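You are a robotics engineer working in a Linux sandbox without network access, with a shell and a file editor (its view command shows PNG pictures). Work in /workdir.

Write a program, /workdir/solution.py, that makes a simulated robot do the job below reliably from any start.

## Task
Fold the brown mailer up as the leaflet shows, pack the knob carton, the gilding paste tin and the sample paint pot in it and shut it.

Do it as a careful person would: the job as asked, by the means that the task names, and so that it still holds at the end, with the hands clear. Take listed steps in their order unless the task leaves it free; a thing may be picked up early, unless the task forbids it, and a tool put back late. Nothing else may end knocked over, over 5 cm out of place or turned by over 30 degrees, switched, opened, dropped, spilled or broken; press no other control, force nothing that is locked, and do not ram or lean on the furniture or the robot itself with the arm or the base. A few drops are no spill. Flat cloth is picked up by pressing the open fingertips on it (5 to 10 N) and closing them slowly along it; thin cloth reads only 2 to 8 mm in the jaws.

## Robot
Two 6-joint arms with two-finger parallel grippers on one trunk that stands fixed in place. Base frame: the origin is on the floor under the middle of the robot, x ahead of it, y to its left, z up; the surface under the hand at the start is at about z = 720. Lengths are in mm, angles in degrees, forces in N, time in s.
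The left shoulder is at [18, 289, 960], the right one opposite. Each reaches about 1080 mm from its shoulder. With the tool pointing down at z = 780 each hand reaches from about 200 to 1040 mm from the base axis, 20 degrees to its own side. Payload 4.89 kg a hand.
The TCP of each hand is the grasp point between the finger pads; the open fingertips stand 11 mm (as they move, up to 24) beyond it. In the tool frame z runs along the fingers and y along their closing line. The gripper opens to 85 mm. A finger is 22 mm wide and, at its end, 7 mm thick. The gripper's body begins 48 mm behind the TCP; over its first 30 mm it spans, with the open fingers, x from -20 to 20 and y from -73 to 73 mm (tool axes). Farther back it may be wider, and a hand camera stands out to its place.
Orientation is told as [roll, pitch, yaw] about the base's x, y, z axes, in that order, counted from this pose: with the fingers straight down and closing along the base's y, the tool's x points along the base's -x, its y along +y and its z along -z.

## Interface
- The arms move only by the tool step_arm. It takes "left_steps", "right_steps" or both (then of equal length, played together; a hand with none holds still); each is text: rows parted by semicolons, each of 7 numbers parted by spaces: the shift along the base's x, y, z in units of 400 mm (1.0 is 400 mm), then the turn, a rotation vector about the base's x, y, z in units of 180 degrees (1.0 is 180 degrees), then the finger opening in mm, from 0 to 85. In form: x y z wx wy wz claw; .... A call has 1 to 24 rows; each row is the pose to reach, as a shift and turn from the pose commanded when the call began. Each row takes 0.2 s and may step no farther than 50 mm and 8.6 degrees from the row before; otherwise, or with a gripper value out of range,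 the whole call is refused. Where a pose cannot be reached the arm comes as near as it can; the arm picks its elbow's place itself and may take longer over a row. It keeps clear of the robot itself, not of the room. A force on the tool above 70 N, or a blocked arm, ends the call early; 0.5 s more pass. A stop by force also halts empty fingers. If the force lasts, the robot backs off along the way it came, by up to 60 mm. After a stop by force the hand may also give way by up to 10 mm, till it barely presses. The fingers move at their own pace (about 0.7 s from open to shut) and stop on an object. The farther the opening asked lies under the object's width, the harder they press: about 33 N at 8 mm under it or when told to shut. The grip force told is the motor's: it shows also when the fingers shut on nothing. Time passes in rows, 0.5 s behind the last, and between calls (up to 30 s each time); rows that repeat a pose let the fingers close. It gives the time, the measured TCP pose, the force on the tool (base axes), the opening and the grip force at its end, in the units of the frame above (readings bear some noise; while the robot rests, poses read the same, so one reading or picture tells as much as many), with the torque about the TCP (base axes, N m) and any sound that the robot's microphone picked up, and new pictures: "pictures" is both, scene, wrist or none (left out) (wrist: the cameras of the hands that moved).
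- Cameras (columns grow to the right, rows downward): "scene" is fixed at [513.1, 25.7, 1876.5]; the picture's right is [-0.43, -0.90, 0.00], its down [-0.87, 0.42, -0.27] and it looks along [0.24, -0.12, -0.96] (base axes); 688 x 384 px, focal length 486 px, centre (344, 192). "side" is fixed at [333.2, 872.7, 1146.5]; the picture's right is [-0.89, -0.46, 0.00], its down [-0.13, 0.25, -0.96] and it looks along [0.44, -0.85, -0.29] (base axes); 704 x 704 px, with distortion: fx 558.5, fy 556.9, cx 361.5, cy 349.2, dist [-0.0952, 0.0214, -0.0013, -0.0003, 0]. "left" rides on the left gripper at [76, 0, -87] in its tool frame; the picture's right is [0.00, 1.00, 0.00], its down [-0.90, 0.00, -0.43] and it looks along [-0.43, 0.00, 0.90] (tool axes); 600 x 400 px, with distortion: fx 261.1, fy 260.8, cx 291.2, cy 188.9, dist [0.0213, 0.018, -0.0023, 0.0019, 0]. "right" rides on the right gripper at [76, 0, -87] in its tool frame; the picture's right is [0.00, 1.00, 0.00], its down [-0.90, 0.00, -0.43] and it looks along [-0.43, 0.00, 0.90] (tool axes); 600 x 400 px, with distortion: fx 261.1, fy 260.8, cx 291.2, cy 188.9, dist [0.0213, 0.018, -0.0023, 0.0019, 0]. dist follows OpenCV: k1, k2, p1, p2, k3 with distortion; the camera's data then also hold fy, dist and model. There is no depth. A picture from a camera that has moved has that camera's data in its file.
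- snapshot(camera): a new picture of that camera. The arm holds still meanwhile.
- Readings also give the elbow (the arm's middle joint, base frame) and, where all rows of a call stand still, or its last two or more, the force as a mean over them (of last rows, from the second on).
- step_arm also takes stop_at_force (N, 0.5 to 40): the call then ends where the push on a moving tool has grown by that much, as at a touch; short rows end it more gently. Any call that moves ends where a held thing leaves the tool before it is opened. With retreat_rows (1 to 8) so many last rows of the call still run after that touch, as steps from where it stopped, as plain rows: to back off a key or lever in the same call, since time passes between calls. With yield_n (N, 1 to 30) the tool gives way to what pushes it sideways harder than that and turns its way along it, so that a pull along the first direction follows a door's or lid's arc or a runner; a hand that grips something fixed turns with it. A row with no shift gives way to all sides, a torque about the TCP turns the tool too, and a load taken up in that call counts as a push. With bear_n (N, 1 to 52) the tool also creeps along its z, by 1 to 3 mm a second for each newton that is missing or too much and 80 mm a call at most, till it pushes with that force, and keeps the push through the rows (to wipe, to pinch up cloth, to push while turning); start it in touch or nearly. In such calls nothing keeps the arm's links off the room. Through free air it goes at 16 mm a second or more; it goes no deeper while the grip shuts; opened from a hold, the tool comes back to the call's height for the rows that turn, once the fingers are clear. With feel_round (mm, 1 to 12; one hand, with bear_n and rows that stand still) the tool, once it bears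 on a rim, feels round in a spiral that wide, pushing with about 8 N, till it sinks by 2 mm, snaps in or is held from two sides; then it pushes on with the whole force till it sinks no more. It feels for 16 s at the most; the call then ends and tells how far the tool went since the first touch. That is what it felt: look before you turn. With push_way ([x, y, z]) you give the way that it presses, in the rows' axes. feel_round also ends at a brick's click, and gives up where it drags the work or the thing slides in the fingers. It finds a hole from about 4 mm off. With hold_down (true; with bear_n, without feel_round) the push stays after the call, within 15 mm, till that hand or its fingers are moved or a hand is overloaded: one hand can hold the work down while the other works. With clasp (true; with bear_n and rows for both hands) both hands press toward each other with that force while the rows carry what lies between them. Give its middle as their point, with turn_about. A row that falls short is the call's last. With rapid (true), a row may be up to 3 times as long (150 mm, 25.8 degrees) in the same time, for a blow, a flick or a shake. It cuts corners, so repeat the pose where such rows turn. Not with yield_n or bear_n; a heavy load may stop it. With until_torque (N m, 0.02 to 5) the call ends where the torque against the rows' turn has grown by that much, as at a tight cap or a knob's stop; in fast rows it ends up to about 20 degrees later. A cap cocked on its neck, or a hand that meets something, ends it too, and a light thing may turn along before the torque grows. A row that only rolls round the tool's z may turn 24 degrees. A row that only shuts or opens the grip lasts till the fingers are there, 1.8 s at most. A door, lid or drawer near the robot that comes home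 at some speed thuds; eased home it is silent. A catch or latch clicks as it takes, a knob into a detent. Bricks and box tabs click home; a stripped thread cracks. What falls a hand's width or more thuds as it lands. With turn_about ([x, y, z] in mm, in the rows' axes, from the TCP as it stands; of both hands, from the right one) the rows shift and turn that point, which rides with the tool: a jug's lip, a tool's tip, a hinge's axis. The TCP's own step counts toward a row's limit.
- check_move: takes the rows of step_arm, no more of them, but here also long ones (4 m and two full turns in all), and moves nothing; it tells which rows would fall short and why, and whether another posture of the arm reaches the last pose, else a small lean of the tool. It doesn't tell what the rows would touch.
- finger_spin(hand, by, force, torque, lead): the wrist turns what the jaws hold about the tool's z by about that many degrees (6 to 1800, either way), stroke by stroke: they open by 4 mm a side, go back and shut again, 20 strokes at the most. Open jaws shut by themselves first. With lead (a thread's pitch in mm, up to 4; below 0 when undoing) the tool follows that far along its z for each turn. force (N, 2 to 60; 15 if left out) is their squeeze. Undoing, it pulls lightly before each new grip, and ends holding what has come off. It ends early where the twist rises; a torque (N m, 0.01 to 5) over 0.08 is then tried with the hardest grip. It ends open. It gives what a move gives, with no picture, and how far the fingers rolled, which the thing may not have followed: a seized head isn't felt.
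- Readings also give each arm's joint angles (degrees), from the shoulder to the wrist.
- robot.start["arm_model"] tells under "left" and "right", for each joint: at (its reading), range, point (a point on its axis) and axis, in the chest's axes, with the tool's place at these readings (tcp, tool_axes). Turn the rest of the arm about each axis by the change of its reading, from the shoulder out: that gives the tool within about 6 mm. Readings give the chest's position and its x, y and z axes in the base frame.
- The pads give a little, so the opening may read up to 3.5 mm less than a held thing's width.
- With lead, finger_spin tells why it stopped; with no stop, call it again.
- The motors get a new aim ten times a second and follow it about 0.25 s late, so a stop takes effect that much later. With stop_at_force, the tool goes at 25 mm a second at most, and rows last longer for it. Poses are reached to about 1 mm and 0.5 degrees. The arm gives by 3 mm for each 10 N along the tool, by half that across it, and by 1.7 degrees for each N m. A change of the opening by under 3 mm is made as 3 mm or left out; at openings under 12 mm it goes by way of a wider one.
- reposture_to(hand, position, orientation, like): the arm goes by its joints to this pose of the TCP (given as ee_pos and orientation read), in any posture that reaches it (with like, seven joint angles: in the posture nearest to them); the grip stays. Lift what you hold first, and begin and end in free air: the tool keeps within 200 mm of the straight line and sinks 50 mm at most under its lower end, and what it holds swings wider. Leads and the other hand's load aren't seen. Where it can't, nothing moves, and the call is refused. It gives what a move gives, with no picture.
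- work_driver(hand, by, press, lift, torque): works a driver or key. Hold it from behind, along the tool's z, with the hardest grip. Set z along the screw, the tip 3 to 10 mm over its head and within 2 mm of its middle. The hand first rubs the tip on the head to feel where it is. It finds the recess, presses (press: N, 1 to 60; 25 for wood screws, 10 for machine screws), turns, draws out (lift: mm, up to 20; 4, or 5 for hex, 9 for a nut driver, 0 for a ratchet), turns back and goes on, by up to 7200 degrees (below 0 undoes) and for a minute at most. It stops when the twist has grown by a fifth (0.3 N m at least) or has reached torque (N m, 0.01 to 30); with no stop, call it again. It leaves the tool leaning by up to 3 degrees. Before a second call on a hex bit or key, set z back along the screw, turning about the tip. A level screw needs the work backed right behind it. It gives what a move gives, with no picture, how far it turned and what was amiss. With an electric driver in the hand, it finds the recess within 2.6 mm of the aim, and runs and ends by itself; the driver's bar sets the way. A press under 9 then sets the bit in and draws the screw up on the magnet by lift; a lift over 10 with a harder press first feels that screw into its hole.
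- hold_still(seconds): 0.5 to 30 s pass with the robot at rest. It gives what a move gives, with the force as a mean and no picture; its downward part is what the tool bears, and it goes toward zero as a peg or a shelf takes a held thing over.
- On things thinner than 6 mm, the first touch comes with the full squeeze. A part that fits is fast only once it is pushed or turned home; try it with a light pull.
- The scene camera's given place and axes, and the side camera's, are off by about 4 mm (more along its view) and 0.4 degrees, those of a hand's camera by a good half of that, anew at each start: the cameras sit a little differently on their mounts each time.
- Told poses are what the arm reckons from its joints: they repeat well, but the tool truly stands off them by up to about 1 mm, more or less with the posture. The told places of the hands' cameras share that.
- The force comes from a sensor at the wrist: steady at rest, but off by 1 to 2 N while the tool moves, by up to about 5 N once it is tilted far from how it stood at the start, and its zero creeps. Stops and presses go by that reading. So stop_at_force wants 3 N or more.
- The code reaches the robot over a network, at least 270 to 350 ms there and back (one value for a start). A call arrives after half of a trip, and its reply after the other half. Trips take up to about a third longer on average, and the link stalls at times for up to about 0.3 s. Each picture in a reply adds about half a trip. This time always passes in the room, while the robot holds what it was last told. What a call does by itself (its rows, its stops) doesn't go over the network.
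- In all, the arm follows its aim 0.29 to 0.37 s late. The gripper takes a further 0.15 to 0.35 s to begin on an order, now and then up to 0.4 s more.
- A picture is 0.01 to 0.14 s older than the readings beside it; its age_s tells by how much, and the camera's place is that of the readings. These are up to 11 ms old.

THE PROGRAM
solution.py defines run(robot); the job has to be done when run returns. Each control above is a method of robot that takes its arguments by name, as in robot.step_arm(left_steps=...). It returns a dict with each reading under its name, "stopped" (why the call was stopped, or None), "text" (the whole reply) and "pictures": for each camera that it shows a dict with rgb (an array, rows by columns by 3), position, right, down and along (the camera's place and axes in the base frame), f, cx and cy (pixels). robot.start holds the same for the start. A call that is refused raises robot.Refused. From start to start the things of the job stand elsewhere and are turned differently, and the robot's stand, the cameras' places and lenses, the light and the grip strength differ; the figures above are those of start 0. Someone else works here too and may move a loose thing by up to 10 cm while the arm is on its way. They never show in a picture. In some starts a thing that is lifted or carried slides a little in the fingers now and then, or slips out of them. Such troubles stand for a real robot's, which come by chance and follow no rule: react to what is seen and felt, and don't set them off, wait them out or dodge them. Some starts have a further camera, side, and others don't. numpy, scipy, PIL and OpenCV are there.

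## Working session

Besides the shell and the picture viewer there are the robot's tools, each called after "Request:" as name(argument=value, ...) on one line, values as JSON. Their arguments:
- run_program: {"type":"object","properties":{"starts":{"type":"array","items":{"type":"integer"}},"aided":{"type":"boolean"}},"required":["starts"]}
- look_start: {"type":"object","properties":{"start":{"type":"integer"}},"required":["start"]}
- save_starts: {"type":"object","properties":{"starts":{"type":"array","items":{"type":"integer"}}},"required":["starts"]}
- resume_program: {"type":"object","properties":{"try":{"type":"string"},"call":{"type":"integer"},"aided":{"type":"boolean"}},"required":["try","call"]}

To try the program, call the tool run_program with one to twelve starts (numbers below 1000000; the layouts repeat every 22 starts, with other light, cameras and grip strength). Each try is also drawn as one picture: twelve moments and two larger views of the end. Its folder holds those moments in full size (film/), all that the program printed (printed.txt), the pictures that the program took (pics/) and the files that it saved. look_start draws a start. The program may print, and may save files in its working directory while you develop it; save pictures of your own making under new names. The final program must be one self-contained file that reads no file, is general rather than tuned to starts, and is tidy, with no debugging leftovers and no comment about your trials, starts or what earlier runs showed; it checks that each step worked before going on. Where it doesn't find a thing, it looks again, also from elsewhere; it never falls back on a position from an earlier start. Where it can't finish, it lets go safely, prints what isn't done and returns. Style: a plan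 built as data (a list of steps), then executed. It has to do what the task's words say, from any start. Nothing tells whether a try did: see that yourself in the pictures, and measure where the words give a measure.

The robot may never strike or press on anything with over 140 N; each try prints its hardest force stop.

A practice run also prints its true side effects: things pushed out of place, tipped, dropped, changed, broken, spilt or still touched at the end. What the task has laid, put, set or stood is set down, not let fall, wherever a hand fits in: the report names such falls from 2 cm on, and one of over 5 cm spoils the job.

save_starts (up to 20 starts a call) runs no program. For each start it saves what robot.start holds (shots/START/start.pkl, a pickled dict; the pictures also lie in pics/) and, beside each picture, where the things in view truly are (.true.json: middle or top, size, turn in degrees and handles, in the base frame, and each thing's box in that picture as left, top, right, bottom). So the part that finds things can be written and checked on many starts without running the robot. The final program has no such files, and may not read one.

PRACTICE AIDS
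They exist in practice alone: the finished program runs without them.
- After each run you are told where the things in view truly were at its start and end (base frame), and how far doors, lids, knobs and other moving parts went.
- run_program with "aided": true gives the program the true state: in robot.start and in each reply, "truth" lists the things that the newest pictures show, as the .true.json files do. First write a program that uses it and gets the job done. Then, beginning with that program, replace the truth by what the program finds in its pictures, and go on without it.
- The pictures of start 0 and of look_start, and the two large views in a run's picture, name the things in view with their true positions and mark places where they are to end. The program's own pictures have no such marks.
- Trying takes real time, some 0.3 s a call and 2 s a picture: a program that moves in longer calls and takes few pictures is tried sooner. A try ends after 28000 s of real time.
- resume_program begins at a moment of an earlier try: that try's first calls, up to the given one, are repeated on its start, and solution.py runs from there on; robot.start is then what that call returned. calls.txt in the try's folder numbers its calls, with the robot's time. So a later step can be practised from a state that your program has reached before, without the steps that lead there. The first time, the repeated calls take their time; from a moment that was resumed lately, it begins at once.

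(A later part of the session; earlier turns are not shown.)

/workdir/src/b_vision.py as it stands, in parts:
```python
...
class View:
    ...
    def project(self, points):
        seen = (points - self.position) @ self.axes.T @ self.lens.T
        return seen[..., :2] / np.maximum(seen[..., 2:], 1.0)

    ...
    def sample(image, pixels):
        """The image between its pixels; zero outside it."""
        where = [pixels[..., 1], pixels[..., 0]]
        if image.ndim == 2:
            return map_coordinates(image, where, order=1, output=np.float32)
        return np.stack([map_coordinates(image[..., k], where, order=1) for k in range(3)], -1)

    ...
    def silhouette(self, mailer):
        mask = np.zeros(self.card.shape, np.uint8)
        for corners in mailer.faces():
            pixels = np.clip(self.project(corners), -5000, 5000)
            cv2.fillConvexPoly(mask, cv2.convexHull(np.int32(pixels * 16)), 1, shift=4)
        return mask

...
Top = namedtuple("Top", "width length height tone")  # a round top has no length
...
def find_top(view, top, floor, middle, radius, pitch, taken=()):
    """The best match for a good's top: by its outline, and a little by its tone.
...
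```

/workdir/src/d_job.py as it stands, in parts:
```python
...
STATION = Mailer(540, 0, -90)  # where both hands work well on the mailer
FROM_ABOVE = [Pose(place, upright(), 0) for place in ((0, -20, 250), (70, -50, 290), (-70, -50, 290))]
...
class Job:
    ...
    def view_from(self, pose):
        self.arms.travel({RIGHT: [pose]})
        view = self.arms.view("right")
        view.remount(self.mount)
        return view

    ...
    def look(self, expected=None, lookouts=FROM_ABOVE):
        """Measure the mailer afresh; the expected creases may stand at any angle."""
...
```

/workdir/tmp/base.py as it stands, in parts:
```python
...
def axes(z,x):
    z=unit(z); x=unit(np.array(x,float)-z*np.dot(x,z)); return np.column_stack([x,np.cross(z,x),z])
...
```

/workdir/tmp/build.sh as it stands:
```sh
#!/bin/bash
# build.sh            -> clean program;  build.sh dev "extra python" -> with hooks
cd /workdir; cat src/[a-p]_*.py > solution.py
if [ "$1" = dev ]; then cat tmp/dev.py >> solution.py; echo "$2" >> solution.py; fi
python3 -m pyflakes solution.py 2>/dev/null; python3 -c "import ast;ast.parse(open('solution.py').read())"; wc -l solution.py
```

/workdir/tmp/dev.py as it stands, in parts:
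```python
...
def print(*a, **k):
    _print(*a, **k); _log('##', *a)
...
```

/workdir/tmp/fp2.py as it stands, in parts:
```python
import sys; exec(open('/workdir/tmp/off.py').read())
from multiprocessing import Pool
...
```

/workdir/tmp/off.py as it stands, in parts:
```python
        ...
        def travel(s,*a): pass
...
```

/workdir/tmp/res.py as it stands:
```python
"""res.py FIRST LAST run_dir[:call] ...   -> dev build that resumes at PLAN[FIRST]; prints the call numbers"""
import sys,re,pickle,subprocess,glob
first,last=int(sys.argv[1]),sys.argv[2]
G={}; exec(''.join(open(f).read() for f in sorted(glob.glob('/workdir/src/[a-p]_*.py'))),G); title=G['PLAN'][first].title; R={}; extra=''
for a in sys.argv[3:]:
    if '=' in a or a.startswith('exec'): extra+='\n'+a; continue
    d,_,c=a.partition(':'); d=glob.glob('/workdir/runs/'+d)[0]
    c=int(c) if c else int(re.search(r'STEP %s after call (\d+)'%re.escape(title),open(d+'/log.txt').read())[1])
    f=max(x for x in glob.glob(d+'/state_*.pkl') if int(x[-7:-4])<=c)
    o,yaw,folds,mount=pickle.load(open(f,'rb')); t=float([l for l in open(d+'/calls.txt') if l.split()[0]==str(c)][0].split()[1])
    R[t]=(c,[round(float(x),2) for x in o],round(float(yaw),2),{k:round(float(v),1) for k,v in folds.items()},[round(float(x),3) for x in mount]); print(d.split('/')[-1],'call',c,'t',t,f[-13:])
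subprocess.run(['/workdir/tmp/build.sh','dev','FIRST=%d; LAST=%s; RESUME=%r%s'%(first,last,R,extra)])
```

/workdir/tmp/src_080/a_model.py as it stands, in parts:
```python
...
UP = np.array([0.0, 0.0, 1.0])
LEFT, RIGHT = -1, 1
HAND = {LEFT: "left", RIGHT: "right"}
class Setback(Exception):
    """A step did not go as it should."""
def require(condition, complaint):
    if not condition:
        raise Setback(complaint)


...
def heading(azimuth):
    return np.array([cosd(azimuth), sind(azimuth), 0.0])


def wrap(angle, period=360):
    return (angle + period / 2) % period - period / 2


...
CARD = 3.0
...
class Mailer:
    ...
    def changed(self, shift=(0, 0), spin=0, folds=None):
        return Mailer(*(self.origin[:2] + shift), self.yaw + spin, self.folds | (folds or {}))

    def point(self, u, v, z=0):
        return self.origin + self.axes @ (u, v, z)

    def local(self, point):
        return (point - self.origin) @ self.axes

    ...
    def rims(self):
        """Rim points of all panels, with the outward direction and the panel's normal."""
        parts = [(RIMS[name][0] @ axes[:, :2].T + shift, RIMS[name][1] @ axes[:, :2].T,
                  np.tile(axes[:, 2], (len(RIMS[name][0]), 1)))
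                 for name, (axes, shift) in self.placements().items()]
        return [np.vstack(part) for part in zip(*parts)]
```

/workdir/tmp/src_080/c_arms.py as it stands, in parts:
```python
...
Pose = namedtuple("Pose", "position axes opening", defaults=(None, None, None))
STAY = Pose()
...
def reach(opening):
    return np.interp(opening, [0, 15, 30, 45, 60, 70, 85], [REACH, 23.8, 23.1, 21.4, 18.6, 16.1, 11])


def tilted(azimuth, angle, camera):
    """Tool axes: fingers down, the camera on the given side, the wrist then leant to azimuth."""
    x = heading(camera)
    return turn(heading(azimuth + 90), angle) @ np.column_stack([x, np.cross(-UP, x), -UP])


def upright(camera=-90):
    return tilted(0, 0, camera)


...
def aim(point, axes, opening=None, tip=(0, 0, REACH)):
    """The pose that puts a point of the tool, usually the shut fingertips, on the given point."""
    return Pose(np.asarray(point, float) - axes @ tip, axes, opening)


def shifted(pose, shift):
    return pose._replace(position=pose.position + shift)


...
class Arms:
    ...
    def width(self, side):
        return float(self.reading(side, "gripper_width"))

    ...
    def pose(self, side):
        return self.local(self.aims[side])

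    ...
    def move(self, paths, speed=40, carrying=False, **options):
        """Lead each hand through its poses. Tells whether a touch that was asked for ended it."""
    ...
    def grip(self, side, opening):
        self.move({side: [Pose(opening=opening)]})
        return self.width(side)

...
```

Request:
resume_program(try="077_start123", call=195, aided=true)

```text
start 123: the program ran to its end; ended at 1180 s after 286 calls; force stops 0; side effects: none; picture: runs/085_start123/film.png
truly, at the start (base frame, mm): brown mailer middle [748.0, -110.0, 721.0], turned -109.0 degrees; knob carton middle [753.0, -454.0, 743.0], turned 171.0 degrees; brown mailer inside top [752.0, -111.0, 723.0], turned -109.0 degrees; gilding paste tin middle [739.0, -538.0, 739.0], turned 171.0 degrees; sample paint pot middle [726.0, -622.0, 745.0], turned 171.0 degrees; order board middle [739.0, -538.0, 724.0], turned 171.0 degrees; brown mailer front wall middle [668.0, -82.0, 721.0], turned to 0.0 degrees (shut 90.0, open 0.0); brown mailer left front ear middle [707.0, 26.0, 721.0], turned to -0.0 degrees (shut 90.0, open 0.0); brown mailer right front ear middle [631.0, -190.0, 721.0], turned to -0.0 degrees (shut 90.0, open 0.0); brown mailer left outer wall middle [789.0, 5.0, 721.0], turned to -0.0 degrees (shut 90.0, open 0.0); brown mailer left wall top middle [800.0, 36.0, 721.0], turned to 0.0 degrees (shut 90.0, open 0.0); brown mailer right outer wall middle [707.0, -226.0, 721.0], turned to -0.0 degrees (shut 90.0, open 0.0); brown mailer right inner wall middle [686.0, -286.0, 721.0], turned to 0.0 degrees (shut 90.0, open 0.0); brown mailer left inner wall middle [810.0, 66.0, 721.0], turned to 0.0 degrees (shut 90.0, open 0.0); brown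 mailer right wall top middle [697.0, -256.0, 721.0], turned to 0.0 degrees (shut 90.0, open 0.0); brown mailer back wall middle [829.0, -139.0, 721.0], turned to -0.0 degrees (shut 90.0, open 0.0)
truly, at the end (base frame, mm): brown mailer middle [542.0, 8.0, 721.0], turned -88.0 degrees; knob carton middle [532.0, 41.0, 740.0], turned 5.0 degrees; brown mailer inside top [546.0, 8.0, 723.0], turned -88.0 degrees; gilding paste tin middle [567.0, -16.0, 734.0], turned 84.0 degrees; sample paint pot middle [434.0, -45.0, 740.0], turned 30.0 degrees; brown mailer right lid wing middle [601.0, -94.0, 835.0], turned to -0.7 degrees (shut 90.0, open 0.0); brown mailer left lid wing middle [595.0, 113.0, 835.0], turned to -1.3 degrees (shut 90.0, open 0.0); brown mailer right wall top middle [545.0, -83.0, 779.0], turned to 92.9 degrees (shut 90.0, open 0.0); brown mailer left wall top middle [539.0, 98.0, 780.0], turned to 88.6 degrees (shut 90.0, open 0.0); brown mailer right outer wall middle [545.0, -86.0, 751.0], turned to 89.5 degrees (shut 90.0, open 0.0); brown mailer left outer wall middle [539.0, 101.0, 751.0], turned to 89.5 degrees (shut 90.0, open 0.0); brown mailer right inner wall middle [544.0, -79.0, 751.0], turned to 86.4 degrees (shut 90.0, open 0.0); brown mailer left inner wall middle [539.0, 94.0, 751.0], turned to 90.7 degrees (shut 90.0, open 0.0); brown mailer right back ear middle [576.0, -81.0, 749.0], turned to 89.5 degrees (shut 90.0, open 0.0); brown mailer tuck flap middle [598.0, 9.0, 915.0], turned to 0.0 degrees (shut 90.0, open 0.0); brown mailer left back ear middle [570.0, 99.0, 749.0], turned to 89.5 degrees (shut 90.0, open 0.0)
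truly, parts that move: brown mailer front wall turns from 90 (shut) to 0 (open) degrees: 0 at the start, 0 to 90.5 on the way, 90.5 at the end; brown mailer left front ear turns from 90 (shut) to 0 (open) degrees: -0 at the start, -0 to 89.5 on the way, 89.5 at the end; brown mailer right front ear turns from 90 (shut) to 0 (open) degrees: -0 at the start, -0 to -0 on the way, -0 at the end; brown mailer left outer wall turns from 90 (shut) to 0 (open) degrees: -0 at the start, -0 to 89.5 on the way, 89.5 at the end; brown mailer left wall top turns from 90 (shut) to 0 (open) degrees: 0 at the start, 0 to 88.6 on the way, 88.6 at the end; brown mailer right outer wall turns from 90 (shut) to 0 (open) degrees: -0 at the start, -0 to 89.5 on the way, 89.5 at the end; brown mailer right inner wall turns from 90 (shut) to 0 (open) degrees: 0 at the start, 0 to 86.4 on the way, 86.4 at the end; brown mailer left inner wall turns from 90 (shut) to 0 (open) degrees: 0 at the start, 0 to 90.7 on the way, 90.7 at the end
regrip 59.1
TIPPED knob carton (array([208., -31.,  17.]), 90, 115.0)
pack the knob carton
regrip 42.3
TIPPED gilding paste tin (array([122., -14.,  11.]), 180, 173.0)
pack the gilding paste tin
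regrip 39.5
TIPPED sample paint pot (array([  45., -106.,   20.]), 87, 30.0)
pack the sample paint pot
  setback: the sample paint pot is not to be seen
  check failed: the sample paint pot is not in the tray
pack the sample paint pot
  setback: the sample paint pot is not to be seen
  check failed: the sample paint pot is not in the tray
pack the sample paint pot
  setback: the sample paint pot is not to be seen
  check failed: the sample paint pot is not in the tray
pack the sample paint pot
  setback: the sample paint pot is not to be seen
  check failed: the sample paint pot is not in the tray
Giving up (4 tries did not do it). Not done: pack the sample paint pot; fold the lid's wings and tuck; shut the lid.
sim 1180 real 838 calls 481
```

Request:
resume_program(try="077_start132", call=186, aided=true)

```text
start 132: the program ran to its end; ended at 884 s after 146 calls; force stops 1, the hardest at 89 N; side effects: none; picture: runs/086_start132/film.png
truly, at the start (base frame, mm): brown mailer middle [739.0, -103.0, 721.0], turned -107.0 degrees; knob carton middle [803.0, -414.0, 743.0], turned 97.0 degrees; brown mailer inside top [743.0, -104.0, 723.0], turned -107.0 degrees; gilding paste tin middle [719.0, -425.0, 739.0], turned 97.0 degrees; sample paint pot middle [635.0, -436.0, 745.0], turned 97.0 degrees; brown mailer left front ear middle [693.0, 32.0, 721.0], turned to -0.0 degrees (shut 90.0, open 0.0); brown mailer front wall middle [658.0, -78.0, 721.0], turned to 0.0 degrees (shut 90.0, open 0.0); brown mailer left outer wall middle [776.0, 14.0, 721.0], turned to -0.0 degrees (shut 90.0, open 0.0); brown mailer left wall top middle [785.0, 45.0, 721.0], turned to 0.0 degrees (shut 90.0, open 0.0); brown mailer left inner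 wall middle [795.0, 75.0, 721.0], turned to 0.0 degrees (shut 90.0, open 0.0); brown mailer right front ear middle [624.0, -187.0, 721.0], turned to -0.0 degrees (shut 90.0, open 0.0); brown mailer left back ear middle [854.0, -19.0, 721.0], turned to 0.0 degrees (shut 90.0, open 0.0); brown mailer back wall middle [821.0, -129.0, 721.0], turned to -0.0 degrees (shut 90.0, open 0.0); brown mailer right outer wall middle [702.0, -220.0, 721.0], turned to -0.0 degrees (shut 90.0, open 0.0); brown mailer right wall top middle [692.0, -251.0, 721.0], turned to 0.0 degrees (shut 90.0, open 0.0); order board middle [719.0, -425.0, 724.0], turned 97.0 degrees
truly, at the end (base frame, mm): brown mailer middle [552.0, 2.0, 721.0], turned -86.0 degrees; knob carton middle [543.0, 33.0, 740.0], turned 4.0 degrees; brown mailer inside top [556.0, 2.0, 723.0], turned -86.0 degrees; gilding paste tin middle [585.0, -27.0, 744.0], turned -174.0 degrees; sample paint pot middle [524.0, -348.0, 740.0], turned 81.0 degrees; brown mailer right lid wing middle [616.0, -98.0, 835.0], turned to -1.4 degrees (shut 90.0, open 0.0); brown mailer right wall top middle [558.0, -88.0, 779.0], turned to 92.8 degrees (shut 90.0, open 0.0); brown mailer tuck flap middle [610.0, 5.0, 915.0], turned to 0.0 degrees (shut 90.0, open 0.0); brown mailer lid middle [609.0, 5.0, 834.0], turned to -1.4 degrees (shut 90.0, open 0.0); brown mailer right outer wall middle [558.0, -92.0, 751.0], turned to 89.5 degrees (shut 90.0, open 0.0); brown mailer right back ear middle [589.0, -86.0, 749.0], turned to 89.5 degrees (shut 90.0, open 0.0); brown mailer right inner wall middle [558.0, -85.0, 751.0], turned to 86.4 degrees (shut 90.0, open 0.0); brown mailer right front ear middle [526.0, -90.0, 749.0], turned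 to 89.5 degrees (shut 90.0, open 0.0); brown mailer back wall middle [608.0, 5.0, 751.0], turned to 90.5 degrees (shut 90.0, open 0.0); brown mailer left lid wing middle [603.0, 108.0, 835.0], turned to -1.2 degrees (shut 90.0, open 0.0); brown mailer front wall middle [496.0, -2.0, 750.0], turned to 89.4 degrees (shut 90.0, open 0.0)
truly, parts that move: brown mailer left front ear turns from 90 (shut) to 0 (open) degrees: -0 at the start, -0 to 89.5 on the way, 89.5 at the end; brown mailer front wall turns from 90 (shut) to 0 (open) degrees: 0 at the start, 0 to 89.4 on the way, 89.4 at the end; brown mailer left outer wall turns from 90 (shut) to 0 (open) degrees: -0 at the start, -0 to 89.5 on the way, 89.5 at the end; brown mailer left wall top turns from 90 (shut) to 0 (open) degrees: 0 at the start, 0 to 89.3 on the way, 89.3 at the end; brown mailer left inner wall turns from 90 (shut) to 0 (open) degrees: 0 at the start, 0 to 90 on the way, 90 at the end; brown mailer right front ear turns from 90 (shut) to 0 (open) degrees: -0 at the start, -0 to 89.5 on the way, 89.5 at the end; brown mailer left back ear turns from 90 (shut) to 0 (open) degrees: 0 at the start, 0 to 89.5 on the way, 89.5 at the end; brown mailer back wall turns from 90 (shut) to 0 (open) degrees: -0 at the start, -0 to 90.6 on the way, 90.5 at the end
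regrip 58.7
TIPPED knob carton (array([169., -87.,  17.]), 90, -107.0)
pack the knob carton
regrip 42.8
TIPPED gilding paste tin (array([217.,  76.,  21.]), 83, 120.0)
pack the gilding paste tin
regrip 39.5
Giving up (a hand was stopped: stopped in row 6 (right hand): the force on the tool passed its limit at 89 N (the readings are from after the stop); the commanded pose is now the measured one). Not done: pack the sample paint pot; fold the lid's wings and tuck; shut the lid.
sim 884 real 504 calls 332
```

```bash
cd /workdir && tail -12 runs/086_start132/log.txt | cut -c1-150; echo; awk '/## pack the sample/{f=1} f' runs/085_start123/log.txt | grep -E "TOP|##" | cut -c1-140 | sed -n 11,42p | cut -c27-; python3 -c "
import cv2,numpy as np,glob,re
fs=sorted(glob.glob('runs/085_start123/pics/*_right.png')); print(len(fs))
sel=fs[-11:-2]
ims=[cv2.putText(cv2.imread(f),f.split('/')[-1][:3],(5,20),0,0.7,(0,255,0),2) for f in sel]
cv2.imwrite('tmp/v4.png',np.vstack([np.hstack(ims[i:i+3]) for i in range(0,len(ims),3)]))"
```

```text
322 snapshot right
323 t859/471 r [350.2 -10.9 128.3] F[-1.  1.  0.] w60.0/0  | [-3. 10.] 1.2 low=90 lwt=89 liw=90 rfe=90 row=90 rwt=93 RF:88
324 t862/474 r [350.1 -10.3  37.6] F[-0.  1. -0.] w60.0/0  | [-3. 10.] 1.2 low=90 lwt=89 liw=90 rfe=90 rbe=90 row=90 rwt=93 riw=86 RF:88 RB:88
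325 t864/477 r [350.3 -11.3  38. ] F[-0.  1.  0.] w39.5/24  | [-3. 10.] 1.2 low=90 lwt=89 liw=90 rfe=90 rbe=90 row=90 rwt=93 riw=86 RF:88 RB:88
326 t869/483 r [349.8 -10.6 128. ] F[0. 2. 0.] w34.4/0 row 19 (right): the held thing left the tool | [-3. 10.] 1.2 low=90 lwt=89 liw=90 rfe=90 row=90
327 t874/489 r [146.2  29.  128.1] F[ 0.  1. -1.] w34.4/0  | [-3.1 10. ] 1.1 fw=89.2 bw=89.2 rfe=90 rbe=90 row=90 rwt=93 riw=86 RB:88 RF:88
328 t876/493 r [132.6  46.5 116.9] F[ 0. -0.  1.] w38.4/0 row 6 (right): F passed its limit at 89 N (t | [-2.8  9.6] 1.5 fw=89.4 bw=90.6 l=-3 rfe=90 r
## Giving up (a hand was stopped: stopped in row 6 (right hand): the force on the tool passed its limit at 89 N (the readings are from after the stop)
329 t878/496 l [-261.4  -36.2  170.1] F[-1. -1.  0.] w0.0/32  | [-1.8 12.3] 3.5 fw=89.4 bw=90.5 l=-2 rfe=90 rbe=90 row=90 rwt=93 riw=86 rw=-2 RB:90 RF
330 t880/499 r [133.9  46.9 116.5] F[-0.  2.  0.] w34.0/0  | [-1.5 12.3] 3.5 fw=89.4 bw=90.5 rfe=90 rbe=90 row=90 rwt=93 riw=86 RB:90 RF:89
331 t882/502 l [-261.6  -36.5  239.9] F[-1. -1.  1.] w0.0/32  | [-1.5 12.3] 3.5 fw=89.4 bw=90.5 rfe=90 rbe=90 row=90 rwt=93 riw=86 RB:90 RF:89
332 t884/504 r [136.9  39.5 185.9] F[-0.  1. -0.] w34.0/0  | [-1.5 12.3] 3.5 fw=89.4 bw=90.5 rfe=90 rbe=90 row=90 rwt=93 riw=86 RB:90 RF:89

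] (40, None, 33) floor 9.0 r 290 0.75 [436. -56. 729.] az 0 err [  2. -11.] true z 740 yaw 30
] (37, None, 33) floor 9.0 r 290 0.79 [434. -54. 729.] az 0 err [ 0. -9.] true z 740 yaw 30
] (33, 39, 24) floor 9.0 r 290 0.86 [434. -48. 729.] az 32 err [ 0. -3.] true z 740 yaw 30
] (40, None, 33) floor 9.0 r 110 0.77 [432. -42. 729.] az 0 err [-2.  3.] true z 740 yaw 30
] (37, None, 33) floor 9.0 r 110 0.79 [434. -46. 729.] az 0 err [ 0. -1.] true z 740 yaw 30
] (33, 39, 24) floor 9.0 r 110 0.97 [436. -46. 729.] az 28 err [ 2. -1.] true z 740 yaw 30
] (40, None, 33) floor 0 r 10 0.63 [434. -44. 720.] az 0 err [0. 1.] true z 740 yaw 30
] (37, None, 33) floor 0 r 10 0.70 [434. -45. 720.] az 0 err [0. 0.] true z 740 yaw 30
] (33, 39, 24) floor 0 r 10 0.92 [436. -46. 720.] az 28 err [ 2. -1.] true z 740 yaw 30
] (40, None, 33) floor 9.0 r 110 0.74 [430. -44. 729.] az 0 err [-4.  1.] true z 740 yaw 30
] (37, None, 33) floor 9.0 r 110 0.75 [432. -46. 729.] az 0 err [-2. -1.] true z 740 yaw 30
] (33, 39, 24) floor 9.0 r 110 0.92 [434. -48. 729.] az 28 err [ 0. -3.] true z 740 yaw 30
] (40, None, 33) floor 0 r 10 0.62 [433. -45. 720.] az 0 err [-1.  0.] true z 740 yaw 30
] (37, None, 33) floor 0 r 10 0.66 [433. -46. 720.] az 0 err [-1. -1.] true z 740 yaw 30
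] (33, 39, 24) floor 0 r 10 0.84 [436. -47. 720.] az 30 err [ 2. -2.] true z 740 yaw 30
] (40, None, 33) floor 9.0 r 290 0.50 [ 802. -428.  729.] az 0 err [ 368. -383.] true z 740 yaw 30
] (37, None, 33) floor 9.0 r 290 0.51 [1036. -450.  729.] az 0 err [ 602. -405.] true z 740 yaw 30
] (33, 39, 24) floor 9.0 r 290 0.62 [ 802. -428.  729.] az 172 err [ 368. -383.] true z 740 yaw 30
] (40, None, 33) floor 9.0 r 290 0.76 [432. -48. 729.] az 0 err [-2. -3.] true z 740 yaw 30
] (37, None, 33) floor 9.0 r 290 0.82 [434. -50. 729.] az 0 err [ 0. -5.] true z 740 yaw 30
] (33, 39, 24) floor 9.0 r 290 0.92 [434. -48. 729.] az 28 err [ 0. -3.] true z 740 yaw 30
] (40, None, 33) floor 9.0 r 110 0.80 [432. -42. 729.] az 0 err [-2.  3.] true z 740 yaw 30
] (37, None, 33) floor 9.0 r 110 0.83 [434. -44. 729.] az 0 err [0. 1.] true z 740 yaw 30
] (33, 39, 24) floor 9.0 r 110 0.97 [436. -46. 729.] az 32 err [ 2. -1.] true z 740 yaw 30
] (40, None, 33) floor 0 r 10 0.66 [435. -44. 720.] az 0 err [1. 1.] true z 740 yaw 30
] (37, None, 33) floor 0 r 10 0.71 [435. -45. 720.] az 0 err [1. 0.] true z 740 yaw 30
] (33, 39, 24) floor 0 r 10 0.92 [436. -46. 720.] az 28 err [ 2. -1.] true z 740 yaw 30
] (40, None, 33) floor 9.0 r 110 0.73 [430. -44. 729.] az 0 err [-4.  1.] true z 740 yaw 30
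] (37, None, 33) floor 9.0 r 110 0.76 [432. -46. 729.] az 0 err [-2. -1.] true z 740 yaw 30
] (33, 39, 24) floor 9.0 r 110 0.91 [434. -48. 729.] az 28 err [ 0. -3.] true z 740 yaw 30
] (40, None, 33) floor 0 r 10 0.62 [433. -45. 720.] az 0 err [-1.  0.] true z 740 yaw 30
] (37, None, 33) floor 0 r 10 0.66 [432. -46. 720.] az 0 err [-2. -1.] true z 740 yaw 30
73
```

View /workdir/tmp/v4.png

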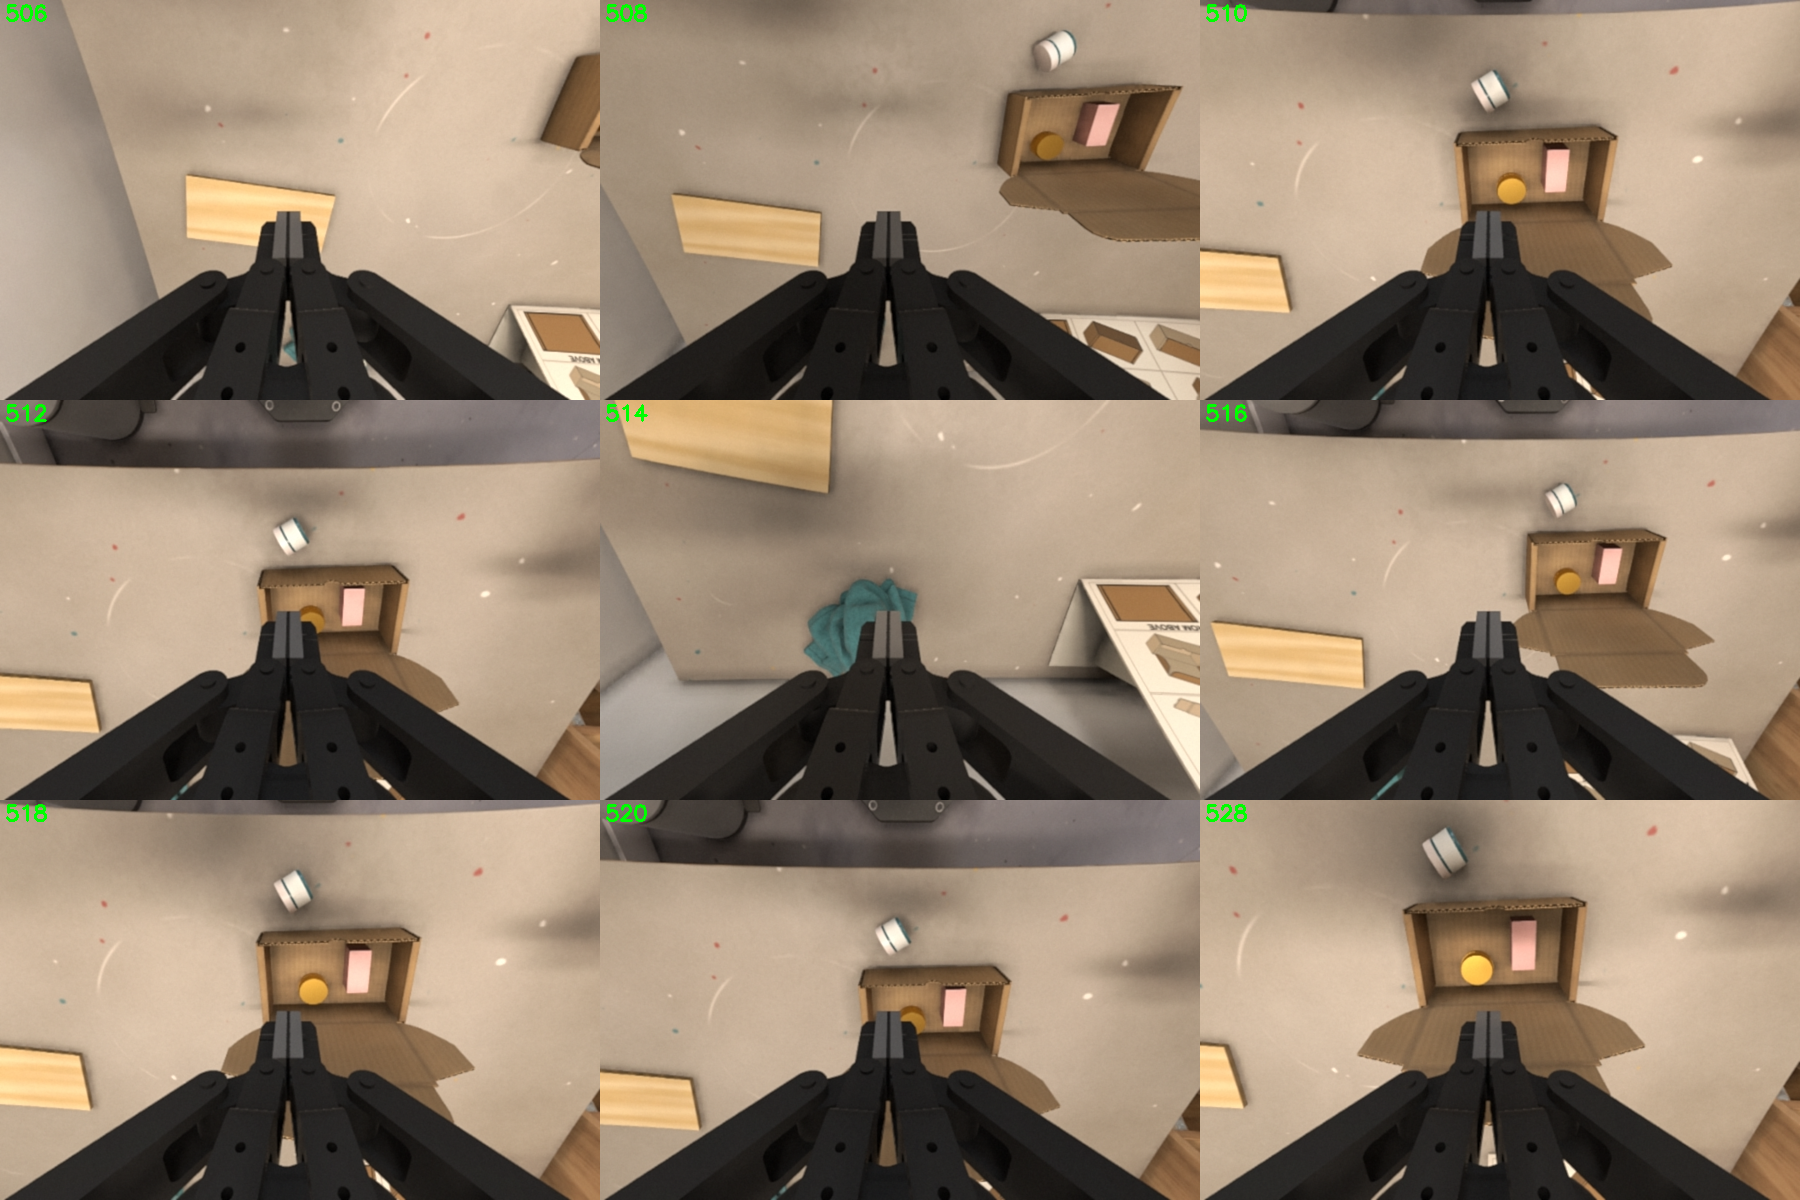

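```bash
cd /workdir && cat > src/g_pack.py <<'EOF'


# ---------------------------------------------------------------- packing

# A lie is one way for a good to rest: what shows of it from above, its width in the jaws, how far
# above its bottom the fingertips hold it, and an allowance for a top that is not flat. The first
# lie is the upright one; a fall may bring on the others.
Lie = namedtuple("Lie", "top width grip allowance", defaults=(0,))
# The wrist leans away from the standing lid, the more so the nearer the spot in the tray is to it.
Good = namedtuple("Good", "name spot lean lies")
GOODS = [Good("knob carton", (-33, -8), 10, [Lie(Top(34, 60, 28, "pale"), 34, 11),
                                             Lie(Top(28, 60, 34, "pale"), 28, 14)]),
         Good("gilding paste tin", (26, 25), 22, [Lie(Top(35, None, 20, "dark"), 43, 6.5),
                                                  Lie(Top(41, None, 20, "gold"), 40, 10.5),
                                                  Lie(Top(22, 43, 22, "gold"), 21, 15, 0.1)]),
         Good("sample paint pot", (30, -22), 6, [Lie(Top(40, None, 33, "pale"), 40, 15),
                                                 Lie(Top(37, None, 33, "pale"), 38, 15),
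                                                 Lie(Top(33, 39, 24, "pale"), 33, 15, 0.1)])]
BOARD = 9.0  # thickness of the board that the goods wait on
VANTAGES = [(470, 230, 390), (270, 170, 360), (480, 20, 330), (270, -20, 340), (330, 320, 330),
            (150, -80, 340)]
GATE = (165, -25)  # beside the tray, where a good is lifted over the wall
LIKELY, SEEN, SURE = 0.75, 0.93, 1.08  # scores of a match


def look_past_mailer(job, position):
    view = job.view_from(Pose(position, upright(), 0))
    view.clear &= view.silhouette(job.mailer) == 0
    return view


def sight(view, good, *search):
    """The first sure match among a good's lies, or else the best; and the lie that it is for."""
    matches = []
    for lie in good.lies:
        sighting = find_top(view, lie.top, *search)
        matches.append((sighting._replace(score=sighting.score + lie.allowance), lie))
        if sighting.score >= SURE:
            break
    return max(matches, key=lambda match: match[0].score)


def measure_good(job, good, place):
    """See a good from close above; a second, slanting view gets round a gloss on its top."""
    height = 170 if abs(job.mailer.local(place)[0]) > 160 else 260
    for offset in (45, -10):
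        view = look_past_mailer(job, STATION.local(place) + (0, offset, height))
        middle = sight(view, good, BOARD, place, 110, 2)[0].place
        around = view.project(middle + 36 * np.array([heading(a) for a in range(0, 360, 10)]))
        floor = BOARD if np.median(view.sample(view.card, around)) > 0 else 0
        sighting, lie = sight(view, good, floor, middle, 10, 1)
        if sighting.score >= SEEN:
            break
    return sighting, lie


def find_good(job, good):
    """Search for a good from afar, then measure it. Also gives its lie and its neighbours."""
    job.arms.frame = STATION
    for vantage in VANTAGES:
        view = look_past_mailer(job, vantage)
        rough, *others = [sight(view, other, BOARD, STATION.point(*vantage[:2]), 290, 2)[0]
                          for other in GOODS[GOODS.index(good):]]
        if rough.score < LIKELY:
            continue
        close, lie = measure_good(job, good, rough.place)
        if close.score >= SEEN:
            return close, lie, [other.place for other in others if other.score >= SEEN
                                and np.linalg.norm(other.place - close.place) > 25]
    raise Setback(f"the {good.name} is not to be seen")


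def holding(lie, lean, place, camera=-90, opening=None):
    """The pose in which the hand holds a good whose bottom is at the place."""
    return aim(place + lie.grip * UP, tilted(camera, lean, camera), opening,
               (0, 0, reach(lie.width)))


def camera_sides(mailer, sighting, lie, neighbours):
    """The ways to turn the hand for a good; with the first, the jaws miss its neighbour."""
    u, v, _ = min(neighbours, key=np.linalg.norm, default=(0, -1, 0))
    azimuths = np.degrees(np.arctan2(v, u)) + np.arange(0, 180, 15)
    if lie.top.length:
        azimuths = np.array([sighting.azimuth - mailer.yaw])
    return wrap(azimuths + 70, 180) - 70


def room_beside(mailer, pose):
    """How far the hand keeps from the mailer while it comes straight down to the pose."""
    fingers = [(x, side * (pose.opening / 2 + y), 20)
               for x in (-11, 11) for y in (0, 8) for side in HAND]
    body = [(x, y, -45) for x in (-20, 20) for y in range(-72, 73, 12)]
    hand = pose.position + np.array([*fingers, *body, (90, 0, -70)]) @ pose.axes.T
    gaps = mailer.local(mailer.rims()[0])[:, None] - hand
    gaps[..., 2] = np.minimum(gaps[..., 2], 0)
    return np.linalg.norm(gaps, axis=2).min()


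def set_down(arms, side, depth, opening):
    """Lower what the hand holds until it stands, and let go of it."""
    arms.move({side: [shifted(arms.pose(side), -depth * UP)]}, 3, True, stop_at_force=3)
    arms.grip(side, min(opening, 85))


def pack(job, good):
    arms, mailer = job.arms, job.mailer
    sighting, lie, neighbours = find_good(job, good)
    arms.frame = mailer
    held, opening = partial(holding, lie, good.lean), lie.width + 20
    place = mailer.local(sighting.place)
    neighbours = [mailer.local(other) - place for other in neighbours]
    camera = max(camera_sides(mailer, sighting, lie, neighbours),
                 key=lambda camera: min(room_beside(mailer, held(place, camera, opening)), 15))
    by_the_tray = place[0] < GATE[0] + 40

    hover = place + UP * (150 if by_the_tray else 40)
    arms.travel({RIGHT: [held(hover + 40 * UP, camera, opening), held(hover, camera)]})
    require(not arms.move({RIGHT: [held(place, camera)]}, 5, stop_at_force=4),
            f"the fingers met something on their way round the {good.name}")
    require(-2.5 < arms.grip(RIGHT, lie.width - 4) - lie.width < 4,
            f"the {good.name} is not between the fingers")

    start, gate, spot = place * (1, 1, 0), np.array([*GATE, 0.0]), np.array([*good.spot, CARD])
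    way = np.linspace(0, gate - place, 50)[:, :2]
    crowded = any(np.linalg.norm(way - other[:2], axis=1).min() < 75 for other in neighbours)
    height = UP * (82 if by_the_tray else 47 if crowded else 20)
    over_wall = [held(gate + 82 * UP), held(spot + 79 * UP)]
    arms.move({RIGHT: [held(start + height, camera), STAY,
                       held(gate + height, camera if by_the_tray else -90), STAY,
                       over_wall[0], STAY, STAY, over_wall[1], STAY]}, 25, True)
    require(arms.width(RIGHT) > lie.width - 2.5, f"the {good.name} is no longer in the hand")
    if arms.move({RIGHT: [held(spot + 17 * UP)]}, 5, True, stop_at_force=4):
        arms.move({RIGHT: [over_wall[1], STAY, STAY, over_wall[0], STAY,
                           held(gate + (40, 0, 20))]}, 25, True)
        raise Setback(f"there is no room for the {good.name}")
    set_down(arms, RIGHT, 23, lie.width + 6)
    arms.travel({RIGHT: [shifted(arms.pose(RIGHT), 80 * UP), STAY, over_wall[0]]}, 25)


def check_packed(job, good):
    """The good has to show fairly well at its own spot, or plainly elsewhere in the tray."""
    for first in range(len(FROM_ABOVE)):
        view = job.look(lookouts=FROM_ABOVE[first:])
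        taken = [job.mailer.point(*place) for place in job.packed]
        for middle, radius, score in ((good.spot, 10, LIKELY), ((0, 0), 70, SEEN)):
            sighting, _ = sight(view, good, CARD, job.mailer.point(*middle), radius, 1, taken)
            place = job.mailer.local(sighting.place)
            if sighting.score >= score and abs(place[1]) < 42:
                job.packed.append(place)
                return
    raise Setback(f"the {good.name} is not in the tray")
EOF
cat > tmp/room.py <<'EOF'
exec(open('/workdir/tmp/off.py').read())
m=STATION.changed(folds={n:90 for n in STATION.folds if 'wall' in n or 'ear' in n})
for g in GOODS[1:]:
  lie=g.lies[0]
  for p in [(118,-20),(118,15),(135,20),(150,5),(150,45),(130,-80),(50,-82),(50,-110),(190,40),(450,200)]:
    p=np.array([*p,0.]); cs=camera_sides(m,None,lie,[]); r=[room_beside(m,holding(lie,g.lean,p,c,lie.width+20)) for c in cs]
    k=max(range(len(cs)),key=lambda i:min(r[i],15)); print(g.name[:4],p[:2],'->',cs[k],round(r[k],1))
EOF
python3 tmp/room.py
sed -i 's/^CASES=.*/CASES=[[(1,(215,-40),-50),(2,(152,8),-90),(1,(50,-110),-150)],[(2,(170,-100),-120),(1,(220,60),-60),(2,(150,5),-90)]]/' tmp/x3.py
python3 tmp/res.py 10 None 077_start132 077_start123 "SPLIT=510" "exec('''$(cat tmp/x3.py)''')"
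```

```text
gild [118. -20.] -> 15.0 5.2
gild [118.  15.] -> -45.0 3.1
gild [135.  20.] -> -30.0 13.2
gild [150.   5.] -> -60.0 16.5
gild [150.  45.] -> -60.0 16.2
gild [130. -80.] -> -75.0 21.2
gild [ 50. -82.] -> -90.0 14.9
gild [  50. -110.] -> -90.0 42.6
gild [190.  40.] -> -90.0 21.6
gild [450. 200.] -> -90.0 267.4
samp [118. -20.] -> 0.0 4.6
samp [118.  15.] -> 0.0 3.5
samp [135.  20.] -> -30.0 11.0
samp [150.   5.] -> -90.0 18.7
samp [150.  45.] -> -45.0 11.1
samp [130. -80.] -> -75.0 20.0
samp [ 50. -82.] -> -90.0 14.3
samp [  50. -110.] -> -90.0 41.6
samp [190.  40.] -> -75.0 19.4
samp [450. 200.] -> -90.0 274.0
1527 solution.py
077_start132 call 186 t 500.6 state_186.pkl
077_start123 call 195 t 517.0 state_195.pkl
```

```bash
cd /workdir; ls; ls src tmp | head -100; wc -l src/*.py; cat tmp/x3.py
```

```text
log.txt
pics
runs
shots
solution.py
src
start0
tmp
src:
a_model.py
b_vision.py
c_arms.py
d_job.py
e_place.py
f_fold.py
g_pack.py
h_shut.py
p_plan.py

tmp:
after_goods.py
base.py
build.sh
c1.py
cl.py
crops.py
dev.py
dry.py
dry2.py
dry3.py
f101.py
fp.py
fp.txt
fp2.py
fr.py
g1.py
g2.py
g3.py
g4.py
geo.py
kin.py
lg.py
lies.py
lies2.py
m.png
mont.py
o.png
off.py
opt.py
ov.py
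ov0.png
ov1.png
ov2.png
ov2.py
ov3.png
ov3.py
p1.py
p2.py
p3.py
p4.py
p5.py
p6.py
p7.py
p8.py
p8a.py
p9.py
panel.py
prim.py
res.py
rolls.py
room.py
seg.py
seg.sh
smoke.py
solution_080.py
src_058
src_063
src_066
src_067
src_069
src_077
src_080
sub.py
t1.py
t_tin.py
uf.py
v.png
v071.png
v1.py
v2.png
v2.py
v2b.py
v3.png
v3.py
v4.png
x1.py
x2.py
x3.py
  155 src/a_model.py
  242 src/b_vision.py
  190 src/c_arms.py
   68 src/d_job.py
  128 src/e_place.py
  278 src/f_fold.py
  151 src/g_pack.py
  112 src/h_shut.py
   90 src/p_plan.py
 1414 total
def tip_good(job,good,turns,zone,spin):
    arms=job.arms; arms.frame=STATION; work=np.array([340,-10,0.0]); zone=STATION.local(job.mailer.point(*zone))
    def where(pos):
        job.view_from(Pose(pos,upright(),0)); return _truth(arms.robot.shot).get(good.name)
    t=where((470,230,390)) or where((330,320,330))
    c=STATION.local(np.array(t["centre"])); w=60 if good.lies[0].top.length else good.lies[0].width
    cam=wrap(t["yaw"]+90+(0 if good.lies[0].top.length else 90)+70,180)-70; tip=(0,0,reach(w)-4)
    if not good.lies[0].top.length: cam=wrap(t["yaw"]+70,180)-70
    arms.travel({RIGHT:[aim(c+90*UP,upright(cam),w+20,tip)]}); arms.move({RIGHT:[aim(c,upright(cam),None,tip)]},10); arms.grip(RIGHT,w-4)
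    arms.move({RIGHT:[aim(c+80*UP,upright(cam),None,tip),aim(work+100*UP,upright(-90),None,tip),aim(work+100*UP,upright(180),None,tip),aim(work+(c[2]-8)*UP,upright(180),None,tip),STAY,STAY]},20)
    arms.grip(RIGHT,w+20); c=work+(c[2]-9)*UP; arms.back_off(RIGHT); tip=(0,0,reach(w)-3)
    for n in range(turns):
        arms.travel({RIGHT:[aim(c+80*UP,tilted(180,33,180),w+20,tip),aim(c+30*UP,tilted(180,33,180),None,tip)]})
        arms.move({RIGHT:[aim(c+1*UP,tilted(180,33,180),None,tip)]},10); arms.grip(RIGHT,w-4)
        arms.move({RIGHT:[aim(c+50*UP,tilted(180,33,180),None,tip),aim(c+50*UP,tilted(0,55,180),None,tip),aim(c*(1,1,0)+24*UP,tilted(0,55,180),None,tip),STAY,STAY]},10)
        arms.grip(RIGHT,w+20); arms.back_off(RIGHT); arms.travel({RIGHT:[shifted(arms.pose(RIGHT),100*UP),Pose(work+200*UP,upright(),0)]})
        t=where(work+(0,30,260)); c=STATION.local(np.array(t["centre"]))
    arms.travel({RIGHT:[aim(c+90*UP,upright(180),w+20,tip)]}); arms.move({RIGHT:[aim(c,upright(180),None,tip)]},10); _print("regrip",arms.grip(RIGHT,w-6))
    arms.move({RIGHT:[aim(c+90*UP,upright(180),None,tip),aim(c+90*UP,upright(spin),None,tip),aim(zone+(c[2]+90)*UP,upright(spin),None,tip),aim(zone+(c[2]+1)*UP,upright(spin),None,tip),STAY,STAY]},15)
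    arms.grip(RIGHT,w+8); arms.back_off(RIGHT,120); t=where(zone+(0,0,300)); _print("TIPPED",good.name,t and (STATION.local(np.array(t["centre"])).round(),t["tilt"],t["yaw"]))
    arms.frame=job.mailer; job.park()
_carry3=carry_out
def carry_out(job,step):
    for good,how in zip(GOODS,CASES[job.arms.robot.start["time"]<SPLIT]):
        if step.title=="pack the "+good.name: tip_good(job,good,*how)
    _carry3(job,step)
CASES=[[(1,(215,-40),-50),(2,(152,8),-90),(1,(50,-110),-150)],[(2,(170,-100),-120),(1,(220,60),-60),(2,(150,5),-90)]]
```

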